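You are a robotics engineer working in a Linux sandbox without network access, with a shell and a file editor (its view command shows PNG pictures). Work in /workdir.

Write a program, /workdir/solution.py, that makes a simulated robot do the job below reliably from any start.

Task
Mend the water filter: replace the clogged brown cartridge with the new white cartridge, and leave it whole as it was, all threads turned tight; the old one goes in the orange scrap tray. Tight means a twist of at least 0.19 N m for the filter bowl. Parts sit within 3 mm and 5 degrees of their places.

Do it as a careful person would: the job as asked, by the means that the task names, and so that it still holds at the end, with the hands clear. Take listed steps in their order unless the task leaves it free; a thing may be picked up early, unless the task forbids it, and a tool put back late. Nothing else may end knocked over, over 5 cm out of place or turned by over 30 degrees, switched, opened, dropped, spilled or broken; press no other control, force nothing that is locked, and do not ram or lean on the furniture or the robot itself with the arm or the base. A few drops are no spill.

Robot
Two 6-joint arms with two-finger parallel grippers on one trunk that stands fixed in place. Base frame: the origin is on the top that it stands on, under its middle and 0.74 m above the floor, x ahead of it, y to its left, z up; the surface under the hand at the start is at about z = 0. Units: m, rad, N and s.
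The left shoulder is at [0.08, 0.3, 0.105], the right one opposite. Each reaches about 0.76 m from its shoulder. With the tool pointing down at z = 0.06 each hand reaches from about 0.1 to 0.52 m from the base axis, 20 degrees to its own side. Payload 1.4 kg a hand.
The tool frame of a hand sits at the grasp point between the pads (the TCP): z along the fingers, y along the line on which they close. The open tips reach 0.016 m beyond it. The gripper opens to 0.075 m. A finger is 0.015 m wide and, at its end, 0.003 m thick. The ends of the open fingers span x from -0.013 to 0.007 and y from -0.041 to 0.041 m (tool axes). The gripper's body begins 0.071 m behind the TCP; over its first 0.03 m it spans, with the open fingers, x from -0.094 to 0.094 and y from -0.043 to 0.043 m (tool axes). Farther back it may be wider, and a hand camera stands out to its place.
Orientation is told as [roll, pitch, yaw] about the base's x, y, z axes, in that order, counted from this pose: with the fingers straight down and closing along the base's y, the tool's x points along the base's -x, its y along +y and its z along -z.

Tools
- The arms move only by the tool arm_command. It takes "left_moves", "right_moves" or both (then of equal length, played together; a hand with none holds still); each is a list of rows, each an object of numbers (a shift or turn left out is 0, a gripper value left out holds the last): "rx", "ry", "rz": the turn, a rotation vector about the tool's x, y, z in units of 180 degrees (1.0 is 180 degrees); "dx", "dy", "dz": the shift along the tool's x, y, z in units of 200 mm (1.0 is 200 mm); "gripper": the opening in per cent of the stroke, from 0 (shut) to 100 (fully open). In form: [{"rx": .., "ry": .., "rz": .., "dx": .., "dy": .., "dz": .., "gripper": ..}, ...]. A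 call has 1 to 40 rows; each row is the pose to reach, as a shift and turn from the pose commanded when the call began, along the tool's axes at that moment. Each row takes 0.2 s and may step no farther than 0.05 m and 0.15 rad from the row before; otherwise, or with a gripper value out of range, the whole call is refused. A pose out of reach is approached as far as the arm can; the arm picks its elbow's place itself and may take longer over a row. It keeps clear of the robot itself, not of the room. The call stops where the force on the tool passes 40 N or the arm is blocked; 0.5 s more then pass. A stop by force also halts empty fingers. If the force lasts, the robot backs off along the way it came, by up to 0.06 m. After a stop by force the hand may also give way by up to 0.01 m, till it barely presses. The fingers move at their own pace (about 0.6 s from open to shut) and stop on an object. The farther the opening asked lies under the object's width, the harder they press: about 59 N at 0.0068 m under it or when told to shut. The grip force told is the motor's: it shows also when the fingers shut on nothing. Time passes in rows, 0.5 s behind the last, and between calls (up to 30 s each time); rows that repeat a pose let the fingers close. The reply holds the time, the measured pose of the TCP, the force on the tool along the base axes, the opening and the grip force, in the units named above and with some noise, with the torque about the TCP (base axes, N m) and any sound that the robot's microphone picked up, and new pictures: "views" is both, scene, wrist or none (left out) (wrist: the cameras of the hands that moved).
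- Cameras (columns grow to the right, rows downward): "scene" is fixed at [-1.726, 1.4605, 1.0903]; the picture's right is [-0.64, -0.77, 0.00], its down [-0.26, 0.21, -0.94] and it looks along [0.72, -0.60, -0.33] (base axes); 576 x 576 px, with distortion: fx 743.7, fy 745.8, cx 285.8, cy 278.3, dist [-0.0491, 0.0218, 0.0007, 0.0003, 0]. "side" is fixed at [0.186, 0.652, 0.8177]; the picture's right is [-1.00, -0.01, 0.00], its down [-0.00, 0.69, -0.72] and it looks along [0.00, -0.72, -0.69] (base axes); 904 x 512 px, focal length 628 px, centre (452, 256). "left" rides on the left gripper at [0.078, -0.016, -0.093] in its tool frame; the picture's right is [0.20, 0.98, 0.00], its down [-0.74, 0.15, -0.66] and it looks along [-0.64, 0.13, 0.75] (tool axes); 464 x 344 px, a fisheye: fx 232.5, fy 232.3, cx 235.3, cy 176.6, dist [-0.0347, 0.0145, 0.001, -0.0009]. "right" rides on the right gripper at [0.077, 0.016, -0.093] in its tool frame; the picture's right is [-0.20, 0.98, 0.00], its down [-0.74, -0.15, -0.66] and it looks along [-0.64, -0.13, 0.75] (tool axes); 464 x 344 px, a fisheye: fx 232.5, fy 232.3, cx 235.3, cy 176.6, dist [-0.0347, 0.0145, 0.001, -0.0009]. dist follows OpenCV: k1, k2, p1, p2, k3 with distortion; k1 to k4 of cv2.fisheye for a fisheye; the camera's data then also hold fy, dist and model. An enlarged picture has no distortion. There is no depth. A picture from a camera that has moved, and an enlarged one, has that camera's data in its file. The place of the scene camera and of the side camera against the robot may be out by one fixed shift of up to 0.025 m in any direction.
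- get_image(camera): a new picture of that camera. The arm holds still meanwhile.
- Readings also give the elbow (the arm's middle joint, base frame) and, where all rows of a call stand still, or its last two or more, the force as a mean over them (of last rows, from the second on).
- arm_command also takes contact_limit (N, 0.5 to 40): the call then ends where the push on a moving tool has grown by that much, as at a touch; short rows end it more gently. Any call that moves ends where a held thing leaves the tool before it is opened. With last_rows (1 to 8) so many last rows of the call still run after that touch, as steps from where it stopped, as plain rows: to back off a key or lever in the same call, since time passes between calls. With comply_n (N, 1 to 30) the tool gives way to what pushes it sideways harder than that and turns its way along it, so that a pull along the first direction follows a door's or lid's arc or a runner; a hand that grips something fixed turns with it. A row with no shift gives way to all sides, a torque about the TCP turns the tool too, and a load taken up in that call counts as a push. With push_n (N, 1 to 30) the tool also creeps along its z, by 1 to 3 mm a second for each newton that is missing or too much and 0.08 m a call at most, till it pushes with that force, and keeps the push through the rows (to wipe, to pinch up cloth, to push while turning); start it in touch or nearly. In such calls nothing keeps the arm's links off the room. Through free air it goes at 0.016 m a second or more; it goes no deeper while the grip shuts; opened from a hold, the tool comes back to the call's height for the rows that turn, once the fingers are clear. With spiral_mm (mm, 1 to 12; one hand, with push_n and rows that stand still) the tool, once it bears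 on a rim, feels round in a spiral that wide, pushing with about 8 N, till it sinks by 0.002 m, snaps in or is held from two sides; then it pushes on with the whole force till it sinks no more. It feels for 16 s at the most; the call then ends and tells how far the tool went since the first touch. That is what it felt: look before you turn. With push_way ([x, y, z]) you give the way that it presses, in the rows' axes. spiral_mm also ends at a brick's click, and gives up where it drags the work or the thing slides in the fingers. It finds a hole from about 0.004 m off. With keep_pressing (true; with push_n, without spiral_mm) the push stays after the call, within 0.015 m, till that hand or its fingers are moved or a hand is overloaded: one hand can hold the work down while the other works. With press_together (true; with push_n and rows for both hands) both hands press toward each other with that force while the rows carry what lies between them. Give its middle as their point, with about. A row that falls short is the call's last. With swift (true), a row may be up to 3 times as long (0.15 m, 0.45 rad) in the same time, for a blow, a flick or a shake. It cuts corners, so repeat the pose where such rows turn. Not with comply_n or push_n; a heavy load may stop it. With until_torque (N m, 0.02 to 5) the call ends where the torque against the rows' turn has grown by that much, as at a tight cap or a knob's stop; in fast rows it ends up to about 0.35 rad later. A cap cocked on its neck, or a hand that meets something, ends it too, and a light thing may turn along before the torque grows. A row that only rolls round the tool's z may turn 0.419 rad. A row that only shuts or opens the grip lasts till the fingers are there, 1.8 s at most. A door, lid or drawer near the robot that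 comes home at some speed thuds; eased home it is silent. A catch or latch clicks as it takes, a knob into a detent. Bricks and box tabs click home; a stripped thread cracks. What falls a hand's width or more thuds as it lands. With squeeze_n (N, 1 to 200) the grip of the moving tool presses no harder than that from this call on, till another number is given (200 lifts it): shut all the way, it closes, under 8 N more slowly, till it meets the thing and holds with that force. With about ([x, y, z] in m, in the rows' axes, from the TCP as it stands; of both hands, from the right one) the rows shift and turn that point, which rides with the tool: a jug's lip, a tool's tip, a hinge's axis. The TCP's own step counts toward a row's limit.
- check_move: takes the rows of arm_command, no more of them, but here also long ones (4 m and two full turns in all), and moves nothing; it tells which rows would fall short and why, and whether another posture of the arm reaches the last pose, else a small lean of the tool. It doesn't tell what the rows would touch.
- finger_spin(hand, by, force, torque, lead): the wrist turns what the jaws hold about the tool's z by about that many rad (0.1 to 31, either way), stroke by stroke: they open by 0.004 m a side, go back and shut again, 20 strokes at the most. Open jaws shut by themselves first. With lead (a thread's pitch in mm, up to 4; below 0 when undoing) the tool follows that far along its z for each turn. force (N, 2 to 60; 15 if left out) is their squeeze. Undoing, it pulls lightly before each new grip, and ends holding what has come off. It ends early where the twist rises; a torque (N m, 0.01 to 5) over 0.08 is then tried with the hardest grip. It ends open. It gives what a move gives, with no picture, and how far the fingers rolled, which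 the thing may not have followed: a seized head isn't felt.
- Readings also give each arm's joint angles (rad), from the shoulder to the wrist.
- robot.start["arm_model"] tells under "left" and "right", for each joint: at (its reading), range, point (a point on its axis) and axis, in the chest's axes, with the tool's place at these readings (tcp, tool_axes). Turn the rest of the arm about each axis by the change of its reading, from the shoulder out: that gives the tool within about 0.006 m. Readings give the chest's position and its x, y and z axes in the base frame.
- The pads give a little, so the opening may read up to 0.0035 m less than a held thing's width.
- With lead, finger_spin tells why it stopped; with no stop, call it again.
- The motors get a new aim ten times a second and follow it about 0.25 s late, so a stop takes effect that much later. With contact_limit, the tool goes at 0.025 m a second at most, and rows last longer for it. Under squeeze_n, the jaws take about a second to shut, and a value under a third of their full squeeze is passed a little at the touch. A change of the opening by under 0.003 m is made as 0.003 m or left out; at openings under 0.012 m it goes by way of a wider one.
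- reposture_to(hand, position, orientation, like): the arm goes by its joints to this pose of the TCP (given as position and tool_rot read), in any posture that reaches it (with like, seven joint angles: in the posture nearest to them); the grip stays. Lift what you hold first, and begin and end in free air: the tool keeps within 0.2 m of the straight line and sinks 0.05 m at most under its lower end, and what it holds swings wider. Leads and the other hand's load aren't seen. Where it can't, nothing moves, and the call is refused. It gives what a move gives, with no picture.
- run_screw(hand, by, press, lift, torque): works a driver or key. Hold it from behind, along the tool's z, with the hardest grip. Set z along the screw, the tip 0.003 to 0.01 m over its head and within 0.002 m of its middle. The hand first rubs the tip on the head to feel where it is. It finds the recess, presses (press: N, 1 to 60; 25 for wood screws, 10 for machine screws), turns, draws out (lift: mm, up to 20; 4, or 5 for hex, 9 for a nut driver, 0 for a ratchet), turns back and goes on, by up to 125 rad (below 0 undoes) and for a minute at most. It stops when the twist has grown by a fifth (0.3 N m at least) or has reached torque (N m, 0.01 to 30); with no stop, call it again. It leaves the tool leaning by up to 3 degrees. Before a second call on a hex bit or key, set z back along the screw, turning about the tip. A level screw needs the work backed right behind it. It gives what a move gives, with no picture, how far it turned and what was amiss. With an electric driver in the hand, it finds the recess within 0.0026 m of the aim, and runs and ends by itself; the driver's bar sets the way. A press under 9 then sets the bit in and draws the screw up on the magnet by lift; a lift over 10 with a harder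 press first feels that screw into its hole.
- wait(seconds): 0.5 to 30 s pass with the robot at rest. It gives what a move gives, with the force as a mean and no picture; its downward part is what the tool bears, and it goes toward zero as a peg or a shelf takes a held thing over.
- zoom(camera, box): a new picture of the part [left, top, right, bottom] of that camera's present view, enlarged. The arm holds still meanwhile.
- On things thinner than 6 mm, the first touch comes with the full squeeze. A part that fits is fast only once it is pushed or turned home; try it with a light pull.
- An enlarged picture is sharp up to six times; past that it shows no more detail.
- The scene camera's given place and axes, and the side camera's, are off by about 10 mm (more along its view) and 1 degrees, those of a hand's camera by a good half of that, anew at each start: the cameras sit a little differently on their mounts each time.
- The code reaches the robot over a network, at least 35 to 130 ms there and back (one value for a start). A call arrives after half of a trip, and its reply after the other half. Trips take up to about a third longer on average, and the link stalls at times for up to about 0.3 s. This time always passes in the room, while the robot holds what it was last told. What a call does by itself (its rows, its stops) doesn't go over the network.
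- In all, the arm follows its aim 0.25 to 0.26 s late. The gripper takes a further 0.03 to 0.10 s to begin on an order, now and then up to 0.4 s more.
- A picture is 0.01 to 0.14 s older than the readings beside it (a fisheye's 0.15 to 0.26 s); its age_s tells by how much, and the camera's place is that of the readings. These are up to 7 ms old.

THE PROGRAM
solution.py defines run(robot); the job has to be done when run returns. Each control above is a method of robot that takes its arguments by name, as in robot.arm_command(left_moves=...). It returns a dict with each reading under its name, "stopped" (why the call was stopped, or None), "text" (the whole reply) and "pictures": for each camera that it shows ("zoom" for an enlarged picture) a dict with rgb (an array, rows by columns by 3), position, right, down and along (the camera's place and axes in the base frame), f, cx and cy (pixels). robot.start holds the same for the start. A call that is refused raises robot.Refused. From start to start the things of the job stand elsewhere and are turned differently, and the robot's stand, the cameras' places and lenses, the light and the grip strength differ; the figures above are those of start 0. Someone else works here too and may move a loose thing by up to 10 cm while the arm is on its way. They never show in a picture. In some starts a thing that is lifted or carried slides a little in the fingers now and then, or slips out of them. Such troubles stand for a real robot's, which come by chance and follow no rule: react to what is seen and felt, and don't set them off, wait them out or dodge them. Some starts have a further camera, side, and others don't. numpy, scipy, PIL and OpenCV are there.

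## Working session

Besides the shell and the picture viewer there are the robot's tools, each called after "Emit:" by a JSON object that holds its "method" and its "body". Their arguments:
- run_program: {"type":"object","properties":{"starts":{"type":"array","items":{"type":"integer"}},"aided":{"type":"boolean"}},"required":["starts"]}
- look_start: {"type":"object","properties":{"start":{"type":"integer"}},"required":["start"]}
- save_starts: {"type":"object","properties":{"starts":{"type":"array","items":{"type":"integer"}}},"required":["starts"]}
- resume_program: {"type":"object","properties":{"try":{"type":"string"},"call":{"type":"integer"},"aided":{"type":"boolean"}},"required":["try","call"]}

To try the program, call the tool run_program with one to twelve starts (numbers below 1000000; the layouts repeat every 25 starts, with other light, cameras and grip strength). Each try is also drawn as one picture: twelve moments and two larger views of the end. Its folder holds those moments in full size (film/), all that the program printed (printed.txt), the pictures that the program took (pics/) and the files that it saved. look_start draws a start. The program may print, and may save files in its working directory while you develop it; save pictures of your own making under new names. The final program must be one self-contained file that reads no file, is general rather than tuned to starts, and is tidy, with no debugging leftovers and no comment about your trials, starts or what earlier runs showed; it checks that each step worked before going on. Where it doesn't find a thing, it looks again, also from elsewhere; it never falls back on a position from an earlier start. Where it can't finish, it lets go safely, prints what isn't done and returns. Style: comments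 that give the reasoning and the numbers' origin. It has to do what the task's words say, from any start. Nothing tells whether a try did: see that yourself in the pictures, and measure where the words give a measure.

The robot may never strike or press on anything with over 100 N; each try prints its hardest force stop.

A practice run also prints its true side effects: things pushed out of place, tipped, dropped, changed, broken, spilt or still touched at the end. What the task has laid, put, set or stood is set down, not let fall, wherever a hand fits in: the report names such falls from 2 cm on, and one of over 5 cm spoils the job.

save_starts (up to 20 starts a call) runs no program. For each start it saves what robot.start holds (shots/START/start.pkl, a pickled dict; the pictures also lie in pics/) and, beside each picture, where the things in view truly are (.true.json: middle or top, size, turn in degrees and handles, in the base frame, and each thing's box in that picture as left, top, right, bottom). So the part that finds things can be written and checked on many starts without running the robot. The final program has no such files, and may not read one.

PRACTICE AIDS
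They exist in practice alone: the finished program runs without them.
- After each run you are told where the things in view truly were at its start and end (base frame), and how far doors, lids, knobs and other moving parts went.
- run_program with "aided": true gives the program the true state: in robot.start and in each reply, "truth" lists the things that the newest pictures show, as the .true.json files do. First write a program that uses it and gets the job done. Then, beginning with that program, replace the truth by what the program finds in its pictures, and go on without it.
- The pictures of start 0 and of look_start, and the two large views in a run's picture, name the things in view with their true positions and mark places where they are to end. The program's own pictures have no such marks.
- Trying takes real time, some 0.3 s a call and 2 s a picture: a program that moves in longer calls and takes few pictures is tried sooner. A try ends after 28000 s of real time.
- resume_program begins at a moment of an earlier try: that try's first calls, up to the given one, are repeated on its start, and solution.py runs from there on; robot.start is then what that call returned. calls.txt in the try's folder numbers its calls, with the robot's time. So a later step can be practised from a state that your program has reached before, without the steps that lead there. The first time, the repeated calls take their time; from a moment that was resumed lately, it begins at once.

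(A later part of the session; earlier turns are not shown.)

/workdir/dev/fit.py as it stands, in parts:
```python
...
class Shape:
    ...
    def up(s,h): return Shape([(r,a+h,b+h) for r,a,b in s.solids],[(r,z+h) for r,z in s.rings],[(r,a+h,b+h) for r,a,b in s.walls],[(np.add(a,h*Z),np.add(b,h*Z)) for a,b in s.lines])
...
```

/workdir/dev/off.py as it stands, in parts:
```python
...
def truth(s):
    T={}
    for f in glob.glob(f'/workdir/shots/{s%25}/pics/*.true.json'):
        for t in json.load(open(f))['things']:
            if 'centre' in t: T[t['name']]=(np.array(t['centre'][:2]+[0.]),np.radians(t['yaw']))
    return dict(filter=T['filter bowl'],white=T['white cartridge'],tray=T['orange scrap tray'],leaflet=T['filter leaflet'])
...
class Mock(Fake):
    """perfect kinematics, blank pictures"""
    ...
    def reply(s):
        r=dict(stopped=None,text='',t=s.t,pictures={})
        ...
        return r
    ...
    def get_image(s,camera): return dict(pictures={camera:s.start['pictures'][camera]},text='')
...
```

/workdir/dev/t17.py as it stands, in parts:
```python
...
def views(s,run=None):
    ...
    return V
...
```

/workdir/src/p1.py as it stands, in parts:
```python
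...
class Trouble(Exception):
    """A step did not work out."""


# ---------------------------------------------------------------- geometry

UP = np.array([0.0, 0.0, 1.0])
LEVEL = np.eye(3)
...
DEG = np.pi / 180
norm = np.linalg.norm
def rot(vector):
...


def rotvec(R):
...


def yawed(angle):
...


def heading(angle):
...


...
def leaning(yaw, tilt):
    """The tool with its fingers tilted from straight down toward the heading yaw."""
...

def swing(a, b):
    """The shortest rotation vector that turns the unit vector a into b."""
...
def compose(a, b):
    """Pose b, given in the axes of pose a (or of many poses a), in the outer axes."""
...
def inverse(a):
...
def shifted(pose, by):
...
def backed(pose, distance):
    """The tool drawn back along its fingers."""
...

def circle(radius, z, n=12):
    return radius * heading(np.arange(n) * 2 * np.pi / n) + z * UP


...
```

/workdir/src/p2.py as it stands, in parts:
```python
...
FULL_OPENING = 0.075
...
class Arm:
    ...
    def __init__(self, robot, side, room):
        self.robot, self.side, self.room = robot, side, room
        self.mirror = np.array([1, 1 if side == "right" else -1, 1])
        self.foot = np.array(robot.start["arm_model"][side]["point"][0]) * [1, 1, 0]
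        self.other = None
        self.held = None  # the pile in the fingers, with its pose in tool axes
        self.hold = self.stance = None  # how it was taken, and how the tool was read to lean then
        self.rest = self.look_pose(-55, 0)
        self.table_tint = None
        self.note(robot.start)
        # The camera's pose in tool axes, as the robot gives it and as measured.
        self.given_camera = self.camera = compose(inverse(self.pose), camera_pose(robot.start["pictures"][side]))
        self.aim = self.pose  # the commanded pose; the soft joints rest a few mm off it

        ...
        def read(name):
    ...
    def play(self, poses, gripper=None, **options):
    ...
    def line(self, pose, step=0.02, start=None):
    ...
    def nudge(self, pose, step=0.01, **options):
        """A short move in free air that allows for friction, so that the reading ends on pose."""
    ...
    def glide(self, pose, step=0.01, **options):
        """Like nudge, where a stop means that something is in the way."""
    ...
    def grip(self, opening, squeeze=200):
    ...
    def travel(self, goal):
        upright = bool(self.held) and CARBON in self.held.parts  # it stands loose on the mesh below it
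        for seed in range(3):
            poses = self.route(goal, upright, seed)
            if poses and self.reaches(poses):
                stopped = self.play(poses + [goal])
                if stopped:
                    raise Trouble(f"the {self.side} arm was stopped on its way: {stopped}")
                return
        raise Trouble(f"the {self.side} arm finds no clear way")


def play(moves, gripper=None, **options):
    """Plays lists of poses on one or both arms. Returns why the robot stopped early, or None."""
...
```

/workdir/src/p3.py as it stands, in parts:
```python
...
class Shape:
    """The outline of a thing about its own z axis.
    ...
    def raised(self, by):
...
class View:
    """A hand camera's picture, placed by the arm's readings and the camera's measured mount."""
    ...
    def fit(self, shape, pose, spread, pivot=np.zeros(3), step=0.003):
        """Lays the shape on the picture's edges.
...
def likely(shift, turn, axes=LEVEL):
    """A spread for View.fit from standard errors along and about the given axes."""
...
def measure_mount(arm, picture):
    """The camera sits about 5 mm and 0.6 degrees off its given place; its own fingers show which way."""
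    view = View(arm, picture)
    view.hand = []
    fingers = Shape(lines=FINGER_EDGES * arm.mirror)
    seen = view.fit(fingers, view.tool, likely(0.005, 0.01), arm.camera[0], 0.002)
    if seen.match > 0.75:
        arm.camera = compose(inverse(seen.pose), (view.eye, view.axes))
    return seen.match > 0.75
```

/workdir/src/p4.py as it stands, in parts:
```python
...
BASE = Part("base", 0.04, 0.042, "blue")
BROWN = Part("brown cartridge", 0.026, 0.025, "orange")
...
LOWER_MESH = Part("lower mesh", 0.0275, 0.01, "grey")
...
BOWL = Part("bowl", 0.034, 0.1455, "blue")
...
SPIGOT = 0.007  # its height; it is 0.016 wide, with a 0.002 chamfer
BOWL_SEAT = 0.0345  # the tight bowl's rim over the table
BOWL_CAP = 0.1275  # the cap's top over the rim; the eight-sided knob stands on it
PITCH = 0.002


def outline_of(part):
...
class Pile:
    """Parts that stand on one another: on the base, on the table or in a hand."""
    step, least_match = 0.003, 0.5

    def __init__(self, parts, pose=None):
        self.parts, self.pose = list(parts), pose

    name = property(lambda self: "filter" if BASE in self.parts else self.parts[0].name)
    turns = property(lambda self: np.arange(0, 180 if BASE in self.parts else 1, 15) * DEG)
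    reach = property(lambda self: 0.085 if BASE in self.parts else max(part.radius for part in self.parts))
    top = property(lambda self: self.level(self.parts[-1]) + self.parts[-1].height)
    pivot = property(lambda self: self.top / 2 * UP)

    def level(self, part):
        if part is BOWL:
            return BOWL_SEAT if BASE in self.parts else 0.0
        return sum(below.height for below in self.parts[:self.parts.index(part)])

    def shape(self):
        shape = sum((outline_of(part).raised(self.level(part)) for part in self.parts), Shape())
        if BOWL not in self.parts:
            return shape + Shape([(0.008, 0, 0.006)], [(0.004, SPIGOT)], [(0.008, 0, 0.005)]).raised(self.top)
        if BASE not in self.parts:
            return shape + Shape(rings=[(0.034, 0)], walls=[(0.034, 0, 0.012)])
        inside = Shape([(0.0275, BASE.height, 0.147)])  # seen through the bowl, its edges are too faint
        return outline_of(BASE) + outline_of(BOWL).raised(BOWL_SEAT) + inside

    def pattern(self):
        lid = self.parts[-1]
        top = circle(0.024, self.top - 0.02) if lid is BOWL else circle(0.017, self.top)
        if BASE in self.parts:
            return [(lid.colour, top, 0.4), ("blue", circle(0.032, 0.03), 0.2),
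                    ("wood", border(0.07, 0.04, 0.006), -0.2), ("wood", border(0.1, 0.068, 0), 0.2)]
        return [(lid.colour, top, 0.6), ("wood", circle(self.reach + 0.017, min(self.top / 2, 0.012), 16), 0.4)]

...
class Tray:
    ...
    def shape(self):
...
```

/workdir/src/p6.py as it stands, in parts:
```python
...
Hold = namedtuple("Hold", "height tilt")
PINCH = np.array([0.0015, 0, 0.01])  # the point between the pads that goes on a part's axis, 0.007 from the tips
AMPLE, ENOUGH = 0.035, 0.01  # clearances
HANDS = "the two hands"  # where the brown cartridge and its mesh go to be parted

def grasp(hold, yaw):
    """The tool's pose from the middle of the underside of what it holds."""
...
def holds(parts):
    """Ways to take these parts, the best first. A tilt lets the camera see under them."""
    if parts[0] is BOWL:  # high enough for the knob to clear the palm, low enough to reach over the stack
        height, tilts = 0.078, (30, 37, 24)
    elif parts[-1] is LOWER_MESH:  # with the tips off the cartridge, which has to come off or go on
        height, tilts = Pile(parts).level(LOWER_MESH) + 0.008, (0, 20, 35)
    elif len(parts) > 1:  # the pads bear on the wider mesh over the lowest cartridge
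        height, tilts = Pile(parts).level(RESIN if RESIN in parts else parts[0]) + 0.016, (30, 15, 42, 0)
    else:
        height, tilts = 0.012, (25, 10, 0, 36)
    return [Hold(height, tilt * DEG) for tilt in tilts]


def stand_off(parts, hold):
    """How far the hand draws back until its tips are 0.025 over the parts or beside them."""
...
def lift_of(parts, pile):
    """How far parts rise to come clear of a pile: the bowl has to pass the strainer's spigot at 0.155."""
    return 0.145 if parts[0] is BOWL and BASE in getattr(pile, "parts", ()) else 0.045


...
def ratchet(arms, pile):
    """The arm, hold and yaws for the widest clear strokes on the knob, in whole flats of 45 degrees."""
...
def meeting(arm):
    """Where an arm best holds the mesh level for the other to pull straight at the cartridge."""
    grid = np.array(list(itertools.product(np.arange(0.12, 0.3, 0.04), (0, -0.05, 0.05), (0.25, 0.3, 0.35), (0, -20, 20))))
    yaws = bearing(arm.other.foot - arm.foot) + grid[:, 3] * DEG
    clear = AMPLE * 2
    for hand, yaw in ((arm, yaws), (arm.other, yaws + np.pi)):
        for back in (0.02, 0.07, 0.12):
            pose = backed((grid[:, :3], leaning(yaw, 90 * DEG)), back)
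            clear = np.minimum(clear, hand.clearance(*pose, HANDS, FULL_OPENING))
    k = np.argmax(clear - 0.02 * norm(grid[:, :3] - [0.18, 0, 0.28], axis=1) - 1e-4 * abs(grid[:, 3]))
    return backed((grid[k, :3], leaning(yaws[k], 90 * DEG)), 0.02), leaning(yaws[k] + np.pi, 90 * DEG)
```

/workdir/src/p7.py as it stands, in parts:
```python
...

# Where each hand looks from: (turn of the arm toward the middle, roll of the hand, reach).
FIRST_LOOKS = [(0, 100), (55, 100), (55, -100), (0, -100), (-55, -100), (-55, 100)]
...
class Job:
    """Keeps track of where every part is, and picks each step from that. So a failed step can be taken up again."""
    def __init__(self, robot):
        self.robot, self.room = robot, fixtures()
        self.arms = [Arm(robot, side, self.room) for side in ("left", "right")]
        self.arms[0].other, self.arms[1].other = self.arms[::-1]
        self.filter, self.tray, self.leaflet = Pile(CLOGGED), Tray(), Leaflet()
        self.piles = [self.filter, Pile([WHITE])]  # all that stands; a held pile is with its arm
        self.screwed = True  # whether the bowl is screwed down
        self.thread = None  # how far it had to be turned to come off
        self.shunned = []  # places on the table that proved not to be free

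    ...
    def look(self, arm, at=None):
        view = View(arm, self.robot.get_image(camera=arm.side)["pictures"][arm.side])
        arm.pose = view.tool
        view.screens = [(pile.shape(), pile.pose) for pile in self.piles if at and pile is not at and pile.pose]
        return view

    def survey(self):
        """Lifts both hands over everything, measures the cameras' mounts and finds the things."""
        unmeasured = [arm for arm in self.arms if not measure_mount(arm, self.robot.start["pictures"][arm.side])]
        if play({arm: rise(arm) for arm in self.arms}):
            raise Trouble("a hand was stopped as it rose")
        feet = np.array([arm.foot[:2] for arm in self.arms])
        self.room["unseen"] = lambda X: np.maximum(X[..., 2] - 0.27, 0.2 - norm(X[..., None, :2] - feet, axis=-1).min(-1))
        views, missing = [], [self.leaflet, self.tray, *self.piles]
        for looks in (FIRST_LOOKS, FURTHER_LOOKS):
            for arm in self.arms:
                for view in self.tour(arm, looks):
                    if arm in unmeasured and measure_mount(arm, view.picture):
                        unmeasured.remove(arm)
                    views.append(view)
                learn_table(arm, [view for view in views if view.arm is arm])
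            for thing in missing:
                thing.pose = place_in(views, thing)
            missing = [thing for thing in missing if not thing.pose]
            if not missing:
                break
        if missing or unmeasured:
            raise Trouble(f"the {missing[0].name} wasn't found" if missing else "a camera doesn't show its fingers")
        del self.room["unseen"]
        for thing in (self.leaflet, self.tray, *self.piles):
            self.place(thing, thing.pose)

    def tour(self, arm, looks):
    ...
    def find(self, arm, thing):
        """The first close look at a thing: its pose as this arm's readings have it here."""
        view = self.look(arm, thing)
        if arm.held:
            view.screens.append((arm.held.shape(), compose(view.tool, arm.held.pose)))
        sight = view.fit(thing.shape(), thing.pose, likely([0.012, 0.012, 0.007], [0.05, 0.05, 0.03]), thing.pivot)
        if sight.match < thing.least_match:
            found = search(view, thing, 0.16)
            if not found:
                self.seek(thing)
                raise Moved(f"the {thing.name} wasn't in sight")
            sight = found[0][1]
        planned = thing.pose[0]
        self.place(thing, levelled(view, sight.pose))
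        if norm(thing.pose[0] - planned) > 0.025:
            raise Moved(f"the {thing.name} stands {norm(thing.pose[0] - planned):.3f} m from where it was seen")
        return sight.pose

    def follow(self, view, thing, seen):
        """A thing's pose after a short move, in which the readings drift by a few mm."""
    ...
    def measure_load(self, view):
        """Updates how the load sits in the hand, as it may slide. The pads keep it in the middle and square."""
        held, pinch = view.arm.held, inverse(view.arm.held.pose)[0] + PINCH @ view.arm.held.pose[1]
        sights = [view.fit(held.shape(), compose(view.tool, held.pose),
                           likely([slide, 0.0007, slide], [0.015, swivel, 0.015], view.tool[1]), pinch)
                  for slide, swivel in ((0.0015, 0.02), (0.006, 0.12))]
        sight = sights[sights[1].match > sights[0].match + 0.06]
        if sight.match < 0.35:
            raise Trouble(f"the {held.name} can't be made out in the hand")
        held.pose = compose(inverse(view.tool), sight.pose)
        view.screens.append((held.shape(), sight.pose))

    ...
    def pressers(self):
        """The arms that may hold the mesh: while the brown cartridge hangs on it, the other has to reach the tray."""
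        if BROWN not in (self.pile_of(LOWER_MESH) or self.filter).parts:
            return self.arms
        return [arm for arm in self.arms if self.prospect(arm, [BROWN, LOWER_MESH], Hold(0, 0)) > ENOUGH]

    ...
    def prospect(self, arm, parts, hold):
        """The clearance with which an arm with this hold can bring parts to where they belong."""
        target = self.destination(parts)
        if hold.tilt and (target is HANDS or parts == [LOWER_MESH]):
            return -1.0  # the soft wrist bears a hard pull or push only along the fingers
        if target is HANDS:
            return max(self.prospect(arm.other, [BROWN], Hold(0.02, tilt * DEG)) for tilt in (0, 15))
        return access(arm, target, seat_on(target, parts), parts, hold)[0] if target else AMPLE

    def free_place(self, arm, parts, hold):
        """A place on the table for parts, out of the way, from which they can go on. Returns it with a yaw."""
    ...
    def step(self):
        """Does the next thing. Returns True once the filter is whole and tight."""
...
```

```bash
cd /workdir && head -20 runs/019_start0/calls.txt | cut -c1-200; tail -3 runs/019_start0/calls.txt | cut -c1-200; ls runs/019_start0/pics | head -20; sed -n 1,40p runs/009_start6/printed.txt | cut -c1-200; cat dev/t26.py | head -40
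```

```text
1 0.1 s check_move
2 0.2 s check_move
3 3.8 s arm_command
4 3.9 s check_move
5 3.9 s check_move
6 5.9 s arm_command
7 6.0 s check_move
8 6.1 s check_move
9 10.9 s arm_command
10 11.0 s get_image
11 11.1 s get_image
12 11.2 s check_move
13 11.3 s check_move
14 15.6 s arm_command
15 15.6 s get_image
16 15.7 s get_image
17 15.8 s check_move
18 15.9 s check_move
19 20.1 s arm_command
20 20.2 s get_image
289 66.0 s check_move
290 66.1 s check_move
291 66.2 s check_move
000_left.json
000_left.png
000_right.json
000_right.png
000_scene.json
000_scene.png
000_side.json
000_side.png
011_left.json
011_left.png
013_right.json
013_right.png
017_left.json
017_left.png
018_right.json
018_right.png
023_left.json
023_left.png
024_right.json
024_right.png
dict_keys(['stopped', 'text', 't', 'left_position', 'left_tool_rot', 'left_ft_force', 'left_torque', 'left_finger_gap', 'left_gripper_force', 'left_joint angles', 'left_elbow', 'right_position', 'righ
 t 154.5 p [0.1748 0.0265 0.1988] cmd-p [-2.4  1.9  0.8] cmd-R [0.4 0.8 0.6] F [-2.2 -2.3 -3.3] T [ 0.03 -0.05 -0.06] gap 0.0338 31.0 
  TRUTH  filter bowl [0.165, 0.03, 0.119] yaw -17.0 tilt 2; top strainer [0.165, 0.031, 0.146] yaw -89.0 tilt 0
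 t 157.7 p [0.1687 0.0219 0.2071] cmd-p [1.9 2.  2.5] cmd-R [ 0.9 -0.3 -1.3] F [2.2 2.5 1.7] T [0.01 0.05 0.03] gap 0.0338 31.5 
  TRUTH  filter bowl [0.164, 0.028, 0.127] yaw -69.0 tilt 1; top strainer [0.164, 0.029, 0.146] yaw -90.0 tilt 0
 t 159.3 p [0.1705 0.0241 0.2287] cmd-p [ 0.1 -0.2  0.9] cmd-R [-0.1  0.1 -0.4] F [-0.2 -4.2 -4.7] T [0.07 0.01 0.04] gap 0.0338 31.4 
  TRUTH  top strainer [0.164, 0.029, 0.146] yaw -90.0 tilt 0; filter bowl [0.165, 0.031, 0.148] yaw -69.0 tilt 0
 t 160.8 p [0.1714 0.0239 0.2481] cmd-p [-0.8  0.   1.5] cmd-R [ 0.  -0.  -0.3] F [-0.8 -2.7 -4.6] T [ 0.06 -0.03  0.02] gap 0.0338 31.3 
  TRUTH  top strainer [0.164, 0.029, 0.146] yaw -90.0 tilt 0; filter bowl [0.165, 0.031, 0.168] yaw -69.0 tilt 1
 t 162.3 p [0.1703 0.0233 0.2687] cmd-p [0.3 0.6 0.9] cmd-R [-0.1  0.  -0.5] F [-0.6 -3.4 -6.1] T [0.06 0.01 0.04] gap 0.0338 31.2 
  TRUTH  top strainer [0.164, 0.029, 0.146] yaw -90.0 tilt 0; filter bowl [0.164, 0.031, 0.189] yaw -69.0 tilt 0
 t 163.8 p [0.1705 0.0241 0.2882] cmd-p [ 0.1 -0.2  1.4] cmd-R [ 0.  -0.  -0.5] F [ 0.4 -1.7 -5.7] T [0.02 0.   0.05] gap 0.0338 31.4 
  TRUTH  top strainer [0.164, 0.03, 0.146] yaw -91.0 tilt 0; filter bowl [0.164, 0.033, 0.209] yaw -69.0 tilt 1
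 t 165.4 p [0.1705 0.0246 0.309 ] cmd-p [ 0.1 -0.7  0.6] cmd-R [-0.2  0.1 -0.5] F [ 0.6 -3.1 -5.8] T [ 0.08 -0.02  0.05] gap 0.0338 31.2 
  TRUTH  top strainer [0.164, 0.03, 0.146] yaw -91.0 tilt 0; filter bowl [0.164, 0.033, 0.229] yaw -69.0 tilt 0
 t 166.9 p [0.1703 0.024  0.3293] cmd-p [ 0.3 -0.1  0.3] cmd-R [-0.2  0.1 -0.5] F [-0.4 -3.1 -5.7] T [0.07 0.01 0.03] gap 0.0338 30.5 
  TRUTH  top strainer [0.164, 0.03, 0.146] yaw -91.0 tilt 0; filter bowl [0.163, 0.034, 0.25] yaw -69.0 tilt 0
 t 172.3 p [ 0.3263 -0.0751  0.3204] cmd-p [3.7 5.1 4.6] cmd-R [ 1.1 -1.  -0.1] F [-2.1 -3.3 -5.1] T [-0.06  0.07 -0.06] gap 0.0338 30.9 
  TRUTH  filter bowl [0.325, -0.069, 0.245] yaw -101.0 tilt 1
 t 174.5 p [ 0.3239 -0.0769  0.1634] cmd-p [6.1 6.9 6.6] cmd-R [ 1.8 -2.2  0.3] F [ 2.9  2.7 -0.2] T [-0.01  0.03 -0.04] gap 0.0338 31.2 
  TRUTH  filter bowl [0.324, -0.071, 0.088] yaw -101.0 tilt 2
 t 175.4 p [ 0.3271 -0.0748  0.1619] cmd-p [2.9 4.8 5.1] cmd-R [ 1.  -1.4  0.4] F [0.9 3.5 0.9] T [-0.11  0.02 -0.02] gap 0.0338 31.6 
 t 176.2 p [ 0.3267 -0.074   0.1598] cmd-p [3.3 4.  4.2] cmd-R [ 1.1 -1.4  0.2] F [1.2 2.3 0.7] T [-0.08  0.07 -0.02] gap 0.0338 31.1 
 t 177.1 p [ 0.3271 -0.0745  0.1564] cmd-p [2.9 4.5 4.6] cmd-R [ 1.1 -1.4  0.4] F [2.3 2.9 0.3] T [-0.05  0.05 -0.04] gap 0.0338 31.6 
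 t 177.9 p [ 0.3274 -0.0739  0.1545] cmd-p [2.6 3.9 3.5] cmd-R [ 1.  -1.3  0.2] F [1.6 2.4 0.7] T [-0.09  0.01 -0.02] gap 0.0338 31.4 
 t 178.7 p [ 0.3274 -0.0738  0.1515] cmd-p [2.6 3.8 3.5] cmd-R [ 1.  -1.3  0.3] F [0.7 1.7 0.8] T [-0.1   0.06 -0.01] gap 0.0338 31.0 
 t 179.5 p [ 0.328  -0.0739  0.1494] cmd-p [2.  3.9 2.6] cmd-R [ 0.9 -1.2  0.4] F [0.7 1.5 0.5] T [-0.03  0.02 -0.06] gap 0.0338 31.1 
 t 180.3 p [ 0.3291 -0.073   0.1488] cmd-p [0.9 3.  0.2] cmd-R [ 0.5 -1.   0.3] F [0.4 0.5 7.4] T [-0.14  0.19 -0.04] gap 0.0338 31.4 
 t 181.1 p [ 0.3317 -0.0693  0.1489] cmd-p [-1.7 -0.7 -2.9] cmd-R [-0.5 -0.1  0.1] F [ 0.8 -0.3  7.6] T [-0.11  0.23  0.  ] gap 0.0338 30.6 
 t 181.9 p [ 0.3344 -0.0671  0.1491] cmd-p [-4.4 -2.9 -6.1] cmd-R [-1.2  0.7  0.1] F [-0.4 -0.6  8.4] T [-0.08  0.18  0.01] gap 0.0338 30.7 
  TRUTH  filter bowl [0.331, -0.065, 0.075] yaw -100.0 tilt 5
  TRUTH  filter bowl [0.327, -0.069, 0.073] yaw -100.0 tilt 0
 t 190.9 p [ 0.1479 -0.0308  0.2003] cmd-p [-1.4 -3.8 -0.5] cmd-R [-0.6  0.2 -0.2] F [1.  2.6 1.9] T [ 0.04 -0.03  0.  ] gap 0.0745 0.1 
 t 195.4 p [ 0.1467 -0.0309  0.1004] cmd-p [0.3 0.5 0.9] cmd-R [ 0.2 -0.2 -0.2] F [-0.8 -1.7 -1.3] T [0.02 0.05 0.03] gap 0.0745 0.1 
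 t 199.5 p [0.1641 0.0254 0.0885] cmd-p [-0.9  0.3  0.3] cmd-R [ 0.1 -0.2  0.3] F [1.8 2.7 0.8] T [-0.03  0.    0.03] gap 0.0745 0.0 
  TRUTH  orange scrap tray [0.249, -0.182, 0.014] yaw 90.0 tilt 0; white cartridge [0.07, -0.084, 0.016] yaw 20.0 tilt 0; clogged brown cartridge [0.165, 0.029, 0.058] yaw -90.0 tilt 0; filter bowl [0
exec(open('/workdir/dev/off.py').read()); use('p1','p2','p3','p4','p5')
RUNS={0:'019_start0',2:'020_start2',3:'020_start3',9:'020_start9',16:'020_start16',11:'020_start11'}
for s in RUNS:
    m,room,arms=mkarms(s); A={a.side:a for a in arms}; L=pickle.load(open(f'/workdir/runs/{RUNS[s]}/log.pkl','rb'))['log']; V=[]; T=truth(s); t0=time.time()
    for k,l in enumerate(L[:16]):
        a=A[l['side']]
        if k<2: assert measure_mount(a,l['pic'])
        V.append(View(a,l['pic']))
    for a in arms: learn_table(a,[v for v in V if v.arm is a])
    out=[]
    for n,th in (('filter',Pile(CLOGGED)),('white',Pile([WHITE])),('tray',Tray()),('leaflet',Leaflet())):
        P=place_in(V,th); out.append((n,((P[0]-T[n][0])[:2]*1e3).round().tolist(),round((rotvec(P[1]@yawed(-T[n][1]))[2]/DEG+90)%180-90) if n!='white' else ''))
    print(s,out,round(time.time()-t0))
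```

```bash
cd /workdir && python3 - <<'EOF'
import re
def sub(f,a,b,n=1):
    s=open('src/'+f).read(); assert s.count(a)>=1,(f,a); open('src/'+f,'w').write(s.replace(a,b) if n==0 else s.replace(a,b,n))
sub('p1.py','''    """A step did not work out."""
''','''    """A step did not work out."""


class Blocked(Trouble):
    """An arm finds no clear way to where it should go."""
''')
sub('p1.py','''def circle(radius''','''def raised(pose, height):
    """A thing moved along its own axis."""
    return backed(pose, -height)


def mated(slot, seat, R):
    """The tool's pose, near the orientation R, that puts slot (in tool axes) on seat, axis to axis."""
    R = rot(swing(R @ slot[1][:, 2], seat[1][:, 2])) @ R
    return seat[0] - R @ slot[0], R


def circle(radius''')
sub('p2.py','raise Trouble(f"the {self.side} arm finds no clear way")','raise Blocked(f"the {self.side} arm finds no clear way")')
sub('p2.py','''        self.hold = self.stance = None  # how it was taken, and how the tool was read to lean then
''','''        self.hold = self.stance = None  # how it was taken, and how it seemed to lean as it stood
        self.way_out = None  # where to draw back to while the hand is at work on something
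''')
sub('p3.py','''        arm.camera = compose(inverse(seen.pose), (view.eye, view.axes))
    return seen.match > 0.75
''','''        arm.camera = compose(inverse(seen.pose), (view.eye, view.axes))
''')
sub('p4.py','''    step, least_match = 0.003, 0.5
''','''    step, least_match = 0.003, 0.5
    loose = THREAD  # how far a bowl on the base still has to be screwed down
''')
sub('p4.py','''PITCH = 0.002
''','''KNOB = 0.034  # across its flats
PITCH, THREAD = 0.002, 0.006  # the thread's pitch and length
''')
sub('p4.py','return BOWL_SEAT if BASE in self.parts else 0.0','return BOWL_SEAT + self.loose if BASE in self.parts else 0.0')
sub('p4.py','outline_of(BOWL).raised(BOWL_SEAT) + inside','outline_of(BOWL).raised(self.level(BOWL)) + inside')
sub('p4.py','''    def pattern(self):
        lid =''','''    def screen(self):
        """What the pile hides when it is held."""
        return Shape([(self.reach, 0, BOWL_CAP if BOWL in self.parts else self.top)])

    def pattern(self):
        lid =''')
# planning
sub('p6.py','''HANDS = "the two hands"''','''# The soft wrist bears a hard pull or push only if that goes through its pitch axis,
# which lies 0.24 behind the tips and 0.044 aside.
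STRAIGHT = 10 * DEG
FROM_BELOW = Hold(0.021, STRAIGHT)  # the hold on the brown cartridge, counted from its spigot's tip
UPSIDE_DOWN = (BROWN.height + SPIGOT) * UP, np.diag([1.0, -1.0, -1.0])
HANDS = "the two hands"''')
sub('p6.py','0.008, (0, 20, 35)','0.008, (10, 25, 36)')
sub('p6.py','''    return 0.145 if parts[0]''','''    return 0.14 if parts[0]''')
sub('p6.py','''    """Where an arm best holds the mesh level for the other to pull straight at the cartridge."""''','''    """The place and the yaw at which an arm best holds its load level for the other to pull at it."""''')
sub('p6.py','pose = backed((grid[:, :3], leaning(yaw, 90 * DEG)), back)','pose = grid[:, :3] - back * heading(yaw), leaning(yaw, 90 * DEG + STRAIGHT)')
sub('p6.py','    return backed((grid[k, :3], leaning(yaws[k], 90 * DEG)), 0.02), leaning(yaws[k] + np.pi, 90 * DEG)','    return grid[k, :3], yaws[k]')
# job
sub('p7.py','''        self.screwed = True  # whether the bowl is screwed down
        self.thread = None  # how far it had to be turned to come off
''','''        self.filter.loose, self.screwed = 0.0, True
''')
sub('p7.py','''        view = View(arm, self.robot.get_image(camera=arm.side)["pictures"][arm.side])
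''','''        picture = self.robot.get_image(camera=arm.side)["pictures"][arm.side]
        if arm.camera is arm.given_camera:
            measure_mount(arm, picture)
        view = View(arm, picture)
''')
sub('p7.py','''        unmeasured = [arm for arm in self.arms if not measure_mount(arm, self.robot.start["pictures"][arm.side])]
''','''        for arm in self.arms:
            measure_mount(arm, self.robot.start["pictures"][arm.side])
''')
sub('p7.py','''                for view in self.tour(arm, looks):
                    if arm in unmeasured and measure_mount(arm, view.picture):
                        unmeasured.remove(arm)
                    views.append(view)
''','''                views += self.tour(arm, looks)
''')
sub('p7.py','if missing or unmeasured:','if missing or any(arm.camera is arm.given_camera for arm in self.arms):')
sub('p7.py','''            view.screens.append((arm.held.shape(), compose(view.tool, arm.held.pose)))
''','''            self.measure_load(view)
''')
sub('p7.py','view.screens.append((held.shape(), sight.pose))','view.screens.append((held.screen(), sight.pose))')
sub('p7.py','self.prospect(arm, [BROWN, LOWER_MESH], Hold(0, 0))','self.prospect(arm, [BROWN, LOWER_MESH], Hold(0, STRAIGHT))')
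sub('p7.py','''        if hold.tilt and (target is HANDS or parts == [LOWER_MESH]):
            return -1.0  # the soft wrist bears a hard pull or push only along the fingers
        if target is HANDS:
            return max(self.prospect(arm.other, [BROWN], Hold(0.02, tilt * DEG)) for tilt in (0, 15))
''','''        if hold.tilt != STRAIGHT and (target is HANDS or parts == [LOWER_MESH]):
            return -1.0
        if target is HANDS:
            return self.prospect(arm.other, [BROWN], FROM_BELOW)
''')
EOF
cat > src/p8.py <<'EOF'

    # ---------------------------------------------------------- handling

    def rest(self, arm):
        if len(arm.line(arm.rest, 0.005)) > 1:
            arm.travel(arm.rest)

    def steer(self, arm, thing, seen, goal, tolerance):
        """Moves the hand until a picture shows it at goal(seen). Returns the thing's pose as last seen."""
        def miss():
            point, (p, R) = arm.held.pose[0] if arm.held else PINCH, goal(seen)
            return np.hypot(norm(p - arm.pose[0] + (R - arm.pose[1]) @ point), 0.02 * norm(rotvec(R @ arm.pose[1].T)))

        for _ in range(5):
            if miss() < tolerance:
                break
            arm.glide(goal(seen))
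            seen = self.sight(arm, thing, seen)
        if miss() > tolerance + 0.0015:
            raise Trouble(f"the {arm.side} hand stays {miss():.4f} m off its place at the {thing.name}")
        return seen

    def sight(self, arm, thing, seen):
        view = self.look(arm, thing)
        if arm.held:
            self.measure_load(view)
        return self.follow(view, thing, seen)

    def close_in(self, arm, pile, seen, slot, back):
        """From that far back, brings the open fingers round a pile until it is at slot in tool axes."""
        R = arm.aim[1]
        for left in [back] + [stage for stage in (0.05, 0.02, 0) if stage < back - 0.02]:
            seen = self.steer(arm, pile, seen, lambda at: backed(mated(slot, at, R), left), 0.0012 + 0.05 * left)
            arm.way_out = backed(arm.aim, back - left)
        return seen

    def approach(self, arm, pile, level, hold, yaw, back):
        """Sets the open hand for a hold on the parts from that level up. Returns the pile's pose as seen."""
        self.rest(arm.other)
        arm.grip(FULL_OPENING)
        arm.travel(backed(shifted(grasp(hold, yaw), pile.pose[0] + level * UP), back))
        return self.close_in(arm, pile, self.find(arm, pile), raised(inverse(grasp(hold, 0)), -level), back)

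    def clasp(self, arm, width, squeeze):
        """The pads give by up to 0.0035, and the knob is 0.003 wider across its corners."""
        arm.grip(0, squeeze)
        if not -0.005 < arm.gap - width < 0.004:
            raise Trouble(f"the {arm.side} fingers shut to {arm.gap:.4f} m where {width:.4f} m was due")

    def withdraw(self, arm, opening=FULL_OPENING):
        """Takes the strain off the wrist, so that it doesn't spring, then opens and draws back."""
        arm.play([arm.pose])
        arm.grip(opening)
        arm.held = None
        arm.glide(arm.way_out)
        arm.way_out = None

    def take(self, pile, parts, arm, hold, yaw):
        level, back = pile.level(parts[0]), stand_off(parts, hold)
        seen = self.approach(arm, pile, level, hold, yaw, back)
        self.clasp(arm, 2 * Pile(parts).reach, SQUEEZE)
        seen = self.sight(arm, pile, seen)
        start, whole = arm.pose, compose(inverse(arm.pose), seen)
        arm.nudge(shifted(start, 0.03 * seen[1][:, 2]), 0.004)
        first = self.parting(self.look(arm, pile), pile, seen, whole) if arm.pose[0][2] > start[0][2] + 0.022 else None
        if not first:
            arm.play(arm.line(start, 0.004))
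            self.screwed = pile is self.filter and parts[0] is BOWL
            raise Trouble(f"the {parts[0].name} didn't come up")
        k, lifted = pile.parts.index(first), pile.level(first)
        arm.held, arm.way_out = Pile(pile.parts[k:], raised(whole, lifted)), None
        arm.hold, arm.stance = Hold(hold.height + level - lifted, hold.tilt), yawed(-yaw) @ seen[1]
        del pile.parts[k:]
        if pile.parts:
            self.place(pile, pile.pose)
        else:
            self.piles.remove(pile)
            del self.room[pile]
        rest_of_way = lift_of(arm.held.parts, pile) - 0.03
        if rest_of_way > 0.03:  # the bowl has 0.003 to spare round the stack
            for height in np.linspace(0.03, 0.03 + rest_of_way, 5)[:-1]:
                seen = self.centre(arm, pile, seen, lifted + height, start[1], 0.0015)
            rest_of_way /= 4
        arm.glide(shifted(arm.pose, rest_of_way * seen[1][:, 2]))

    def parting(self, view, pile, seen, whole):
        """The lowest part that came up with the hand, if any: the parting whose two outlines fit the picture best."""
        def evidence(parts, pose, above=None):
            if not parts:
                return 0.0
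            others, view.screens = view.screens, view.screens + ([(above[0].screen(), above[1])] if above else [])
            sight = view.fit(Pile(parts).shape(), pose, likely(0.002, 0.015), Pile(parts).pivot)
            view.screens = others
            return (sight.match - 0.3) * sight.length

        scores = {None: evidence(pile.parts, seen)}
        for k, part in enumerate(pile.parts):
            if part is BOWL or part is not BASE and BOWL not in pile.parts:
                upper, pose = pile.parts[k:], compose(view.tool, raised(whole, pile.level(part)))
                scores[part] = evidence(upper, pose) + evidence(pile.parts[:k], seen, (Pile(upper), pose))
        return max(scores, key=scores.get)

    def centre(self, arm, pile, seen, height, R, tolerance):
        """Brings the load's underside onto a pile's axis at that height."""
        return self.steer(arm, pile, seen, lambda at: mated(arm.held.pose, raised(at, height), R), tolerance)

    def hover(self, arm, foot, place, yaw):
        """Carries the load until its foot (in tool axes) is at place."""
        self.rest(arm.other)
        arm.travel(mated(foot, (place, yawed(yaw) @ arm.stance), leaning(yaw, arm.hold.tilt)))

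    def lower(self, arm, depth):
        """Goes down until the reading no longer follows, which is when the load stands. Returns how far that was."""
        heights = [arm.pose[0][2]]
        while heights[0] - heights[-1] < depth:
            stopped = arm.play([shifted(arm.aim, -0.0025 * UP)])
            heights.append(arm.pose[0][2])
            if stopped:
                raise Trouble(f"the {arm.side} hand was stopped on its way down: {stopped}")
            if len(heights) > 3 and heights[-3] - heights[-1] < 0.002:
                break
        return heights[0] - heights[-1]

    def set_aside(self, arm):
        pile = arm.held
        place, yaw = self.free_place(arm, pile.parts, arm.hold)
        self.hover(arm, pile.pose, place + 0.045 * UP, yaw)
        self.measure_load(self.look(arm))
        above = mated(pile.pose, (place + 0.045 * UP, yawed(yaw) @ arm.stance), arm.aim[1])
        arm.glide(shifted(above, -0.01 * UP))
        # The table should be met 0.035 further down; the readings are up to 0.015 out.
        if not 0.017 < self.lower(arm, 0.055) < 0.055:
            self.shunned.append(place)
            arm.glide(above)
            raise Trouble(f"the place meant for the {pile.name} isn't bare table")
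        seen, arm.way_out = compose(arm.pose, pile.pose), backed(arm.pose, stand_off(pile.parts, arm.hold))
        self.piles.append(pile)
        self.place(pile, (seen[0] * [1, 1, 0], LEVEL))
        self.withdraw(arm)
        self.find(arm, pile)

    def scrap(self, arm, yaw):
        upright = arm.held.pose[1][2, 2] < 0
        def foot():
            return arm.held.pose if upright else compose(arm.held.pose, UPSIDE_DOWN)

        self.hover(arm, foot(), self.tray.pose[0] + 0.055 * UP, yaw)
        seen = self.find(arm, self.tray)
        for height in (0.055, self.tray.floor + 0.015):
            arm.glide(mated(foot(), raised(seen, height), arm.aim[1]))
        if not 0.005 < self.lower(arm, 0.03) < 0.03:
            arm.glide(shifted(arm.pose, 0.05 * UP))
            raise Trouble("the tray's floor isn't where it was seen")
        arm.way_out = backed(arm.pose, 0.06)
        self.withdraw(arm, 0.066)  # the tray is only 0.096 wide

    def stack(self, arm, target, yaw):
        """Puts the load on a pile: centres it over the spigot by sight, lowers it and sees that it is home."""
        parts = arm.held.parts
        level, lift = Pile(target.parts + parts).level(parts[0]), lift_of(parts, target)
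        self.hover(arm, arm.held.pose, target.pose[0] + (level + lift) * UP, yaw)
        R, seen = arm.aim[1], self.find(arm, target)
        arm.way_out = arm.aim
        for height in np.linspace(lift, 0.012, int(lift / 0.027) + 1):
            seen = self.centre(arm, target, seen, level + height, R, 0.003 if height == lift else 0.001)
        for _ in range(4):
            arm.nudge(mated(arm.held.pose, raised(seen, level - 0.0015), R), 0.002)
            if parts == [LOWER_MESH]:
                self.press(arm)
            seen = self.sight(arm, target, seen)
            offset = compose(inverse(raised(seen, level)), compose(arm.pose, arm.held.pose))[0]
            if offset[2] < SPIGOT / 2 and norm(offset[:2]) < 0.003:
                break
            arm.glide(shifted(arm.pose, (0.012 - offset[2]) * seen[1][:, 2]))
            seen = self.centre(arm, target, self.sight(arm, target, seen), level + 0.012, R, 0.0006)
        else:
            raise Trouble(f"the {parts[0].name} doesn't go home on the {target.name}")
        target.parts += parts
        self.place(target, target.pose)
        arm.way_out = backed(arm.pose, stand_off(parts, arm.hold))
        self.withdraw(arm)
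        self.sight(arm, target, seen)

    def press(self, arm):
        """A push fit takes up to 25 N."""
        arm.grip(0, 200)
        way = -arm.held.pose[1][:, 2]
        arm.play([arm.aim] * 15, push_n=28, push_way=way.tolist())
        arm.play([arm.pose] * 2)

    def pull_apart(self, arm):
        """The other hand takes the brown cartridge from below, and the two pull it off the mesh."""
        other, (middle, yaw) = arm.other, meeting(arm)
        self.rest(other)
        arm.travel(mated(arm.held.pose, (middle + 0.015 * heading(yaw), -leaning(yaw, 90 * DEG)), leaning(yaw, 90 * DEG + STRAIGHT)))
        self.measure_load(self.look(arm))
        pair = Pile(arm.held.parts, compose(arm.pose, arm.held.pose))
        slot = compose(inverse(grasp(FROM_BELOW, 0)), UPSIDE_DOWN)
        other.grip(FULL_OPENING)
        other.travel(backed(mated(slot, pair.pose, leaning(yaw + np.pi, 90 * DEG + STRAIGHT)), 0.075))
        other.way_out = other.aim
        view = self.look(other)
        # Two arms' errors add up here.
        sights = [view.fit(pair.shape(), shifted(pair.pose, by), likely(0.012, 0.06), pair.pivot)
                  for by in np.vstack([np.zeros(3), 0.015 * LEVEL, -0.015 * LEVEL])]
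        sight = max(sights, key=lambda sight: sight.match)
        if sight.match < pair.least_match:
            raise Trouble("the brown cartridge can't be made out from the other hand")
        seen = self.close_in(other, pair, sight.pose, slot, 0.075)
        self.clasp(other, 2 * BROWN.radius, 200)
        arm.grip(0, 200)
        slot = compose(inverse(other.pose), self.sight(other, pair, seen))
        ways = {arm: arm.pose[1] @ arm.held.pose[1][:, 2], other: -other.pose[1] @ slot[1][:, 2]}
        starts = {hand: hand.pose for hand in ways}
        play({hand: [shifted(hand.aim, way * pull) for pull in np.linspace(0.002, 0.03, 15)] for hand, way in ways.items()})
        parted = sum((hand.pose[0] - starts[hand][0]) @ way for hand, way in ways.items())
        if parted < 0.04 or min(arm.gap, other.gap) < 0.045:
            raise Trouble("the brown cartridge didn't come off the mesh")
        other.held, other.hold, other.stance, other.way_out = Pile([BROWN], slot), FROM_BELOW, LEVEL, None
        arm.held = Pile([LOWER_MESH], raised(arm.held.pose, BROWN.height))
        arm.hold = Hold(arm.hold.height - BROWN.height, STRAIGHT)
        for hand in ways:
            hand.grip(0, SQUEEZE)
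        play({hand: hand.line(shifted(hand.aim, 0.03 * way)) for hand, way in ways.items()})
        for hand in ways:
            self.measure_load(self.look(hand))

    # --------------------------------------------------------- the thread

    def strokes(self, way):
        """Works the knob like a ratchet, counter-clockwise (way 1) or clockwise (-1).

        Yields the arm with the knob freshly gripped, the filter as seen and the angle to turn by.
        """
        arm, hold, yaw, angle = ratchet(self.arms, self.filter)
        level = self.filter.level(BOWL)
        seen = self.approach(arm, self.filter, level, hold, yaw + angle * (way < 0), 0.06)
        R = arm.aim[1]
        while True:
            self.clasp(arm, KNOB, SQUEEZE)
            yield arm, seen, way * angle
            arm.play([arm.pose])
            arm.grip(KNOB + 0.02)
            arm.play(self.arc(arm, seen, -self.turned(arm, R, seen), 0.14, 0))
            slot = raised(inverse(grasp(hold, 0)), -self.filter.level(BOWL))
            seen = self.steer(arm, self.filter, self.sight(arm, self.filter, seen), lambda at: mated(slot, at, R), 0.002)

    def arc(self, arm, seen, angle, step, lead):
        """Poses that swing the hand about the filter's axis; it rises by lead for each turn."""
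        poses = []
        for part in np.linspace(0, angle, int(abs(angle) / step) + 2)[1:]:
            turn = rot(part * seen[1][:, 2])
            poses.append((seen[0] + turn @ (arm.aim[0] - seen[0]) + lead * part / (2 * np.pi) * seen[1][:, 2], turn @ arm.aim[1]))
        arm.way_out = backed(poses[-1], 0.06)
        return poses

    def turned(self, arm, R, seen):
        return rotvec(arm.pose[1] @ R.T) @ seen[1][:, 2]

    def lifts(self, arm, seen):
        """A light pull: a bowl in its thread rises by 0.001, a free one by nearly all of it."""
        aim, start = arm.aim, arm.pose[0]
        arm.play(arm.line(shifted(aim, 0.007 * seen[1][:, 2]), 0.004))
        rise = (arm.pose[0] - start) @ seen[1][:, 2]
        arm.play(arm.line(aim, 0.004))
        return rise > 0.004

    def unscrew(self):
        total, free = 0.0, 0
        for arm, seen, angle in self.strokes(1):
            R = arm.pose[1]
            arm.play(self.arc(arm, seen, angle, 0.12, PITCH))
            total += self.turned(arm, R, seen)
            self.filter.loose = min(THREAD, self.filter.loose + PITCH * angle / (2 * np.pi))
            free = free + 1 if self.filter.loose > 0.7 * THREAD and self.lifts(arm, seen) else 0
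            if free == 2:
                break
            if total > 12 * np.pi:
                raise Trouble("the bowl doesn't come off its thread")
        self.screwed = False
        self.withdraw(arm)

    def tighten(self):
        total = 0.0
        for arm, seen, angle in self.strokes(-1):
            R = arm.pose[1]
            arm.play([shifted(arm.aim, -0.002 * seen[1][:, 2])])
            stopped = arm.play(self.arc(arm, seen, angle, 0.06, PITCH), until_torque=TIGHT)
            turned = -self.turned(arm, R, seen)
            total += turned
            self.filter.loose = max(0.0, self.filter.loose - PITCH * turned / (2 * np.pi))
            if stopped and turned < 20 * DEG:
                break
            if total > 12 * np.pi:
                raise Trouble("the bowl doesn't come tight")
        self.withdraw(arm)

    # ----------------------------------------------------------- mishaps

    def recover(self):
        """After a failed step: takes the hands out of their work, and notes what they have lost."""
        for arm in sorted(self.arms, key=lambda arm: bool(arm.held)):
            if arm.held and arm.gap < 2 * arm.held.reach - 0.012:
                lost, arm.held = arm.held, None
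                self.piles.append(lost)
                self.place(lost, (compose(arm.pose, lost.pose)[0] * [1, 1, 0], LEVEL))
            if arm.way_out and not arm.held:
                self.withdraw(arm)
            elif arm.way_out:
                arm.glide(arm.way_out)
                arm.way_out = None


def run(robot):
    job, failures = Job(robot), 0
    job.survey()
    for _ in range(40):
        try:
            if job.step():
                break
        except Trouble as trouble:
            print(f"Trying again, since {trouble}.")
            failures += 1
            if failures > 6:
                break
            job.recover()
    for arm in job.arms:
        job.rest(arm)
EOF
python3 - <<'EOF'
s=open('/workdir/src/p7.py').read()
s=s.replace('''# Where each hand looks from''','''SQUEEZE = 30  # N, for carrying and for the knob
TIGHT = 0.3  # N m beyond the arm's friction; 0.19 is asked, and the bowl came with about 0.35

# Where each hand looks from''')
open('/workdir/src/p7.py','w').write(s)
EOF
./b.sh p1.py p2.py p3.py p4.py p5.py p6.py p7.py p8.py; python3 -c "import solution"; wc solution.py
```

```text
 1524  9698 76732 solution.py
```

```bash
cd /workdir && cat > dev/m1.py <<'EOF'
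# logic test: perfect robot, stubbed perception
exec(open('/workdir/dev/off.py').read()); exec(compile(open('/workdir/solution.py').read(),'solution.py','exec'))
import traceback
class V:
    def __init__(s,arm): s.arm=arm; s.tool=arm.pose; s.screens=[]; s.eye=arm.pose[0]
    def fit(s,shape,pose,*a): return Sight(pose,0.9,0.3)
class J(Job):
    def look(s,arm,at=None): return V(arm)
    def survey(s):
        T=truth(s.n); play({a:rise(a) for a in s.arms})
        for k,th in (('filter',s.filter),('white',s.piles[1]),('tray',s.tray),('leaflet',s.leaflet)): s.place(th,(T[k][0],yawed(T[k][1])))
        for a in s.arms: s.rest(a)
    def clasp(s,arm,width,squeeze): s.robot.W[arm.side]=width; Job.clasp(s,arm,width,squeeze)
    def parting(s,view,pile,seen,whole): return s.want
    def take(s,pile,parts,arm,hold,yaw):
        s.want=parts[0]; s.log.append('%s take %s t%d'%(arm.side[0],parts[0].name[:5],round(hold.tilt/DEG))); Job.take(s,pile,parts,arm,hold,yaw)
    def set_aside(s,arm): Job.set_aside(s,arm); s.log.append('aside(%.2f,%.2f)'%tuple(s.piles[-1].pose[0][:2]))
    def lower(s,arm,depth): d=depth-.02 if depth>.04 else .015; arm.play(arm.line(shifted(arm.aim,-d*UP))); return d
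    def lifts(s,arm,seen): return s.filter.loose>=THREAD
    def tighten(s):
        for k,(arm,seen,angle) in enumerate(s.strokes(-1)):
            arm.play(s.arc(arm,seen,angle,.06,PITCH))
            if k==2: break
        s.log.append('%s tight %d'%(arm.side[0],angle/DEG)); s.withdraw(arm)
class M(Mock):
    W={}
    def arm_command(s,**kw):
        Mock.arm_command(s,**kw)
        for k in s.G: s.G[k]=max(s.G[k],s.W.get(k,0)) if s.G[k]<.01 else s.G[k]
        return s.reply()
for n in map(int,sys.argv[1:]):
    m=M(n); j=J(m); j.n=n; j.log=[]; t0=time.time()
    try:
        j.survey()
        for _ in range(25):
            if j.step(): break
        for a in j.arms: j.rest(a)
        print(n,'OK' if j.filter.parts==MENDED else 'BAD',round(m.t),m.calls,round(time.time()-t0),'; '.join(j.log),flush=True)
    except Trouble as e: print(n,'TROUBLE',e,'; '.join(j.log),traceback.format_exc().splitlines()[-9:-2:2],flush=True)
EOF
python3 dev/m1.py 0 6
```

```text
0 TROUBLE neither hand gets at the bowl  ['  File "/workdir/dev/m1.py", line 36, in <module>', '       ~~~~~~^^', '    return self.unscrew() if self.screwed else self.fetch(parts)', '  File "solution.py", line 1185, in fetch']
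6 TROUBLE the right hand stays 0.0028 m off its place at the brown cartridge l take bowl t30; aside(0.30,0.22); l take resin t30; aside(0.32,0.05); l take brown t10 ['    return self.pull_apart(arm)', '  File "solution.py", line 1405, in pull_apart', '  File "solution.py", line 1229, in close_in', '  File "solution.py", line 1216, in steer']
```

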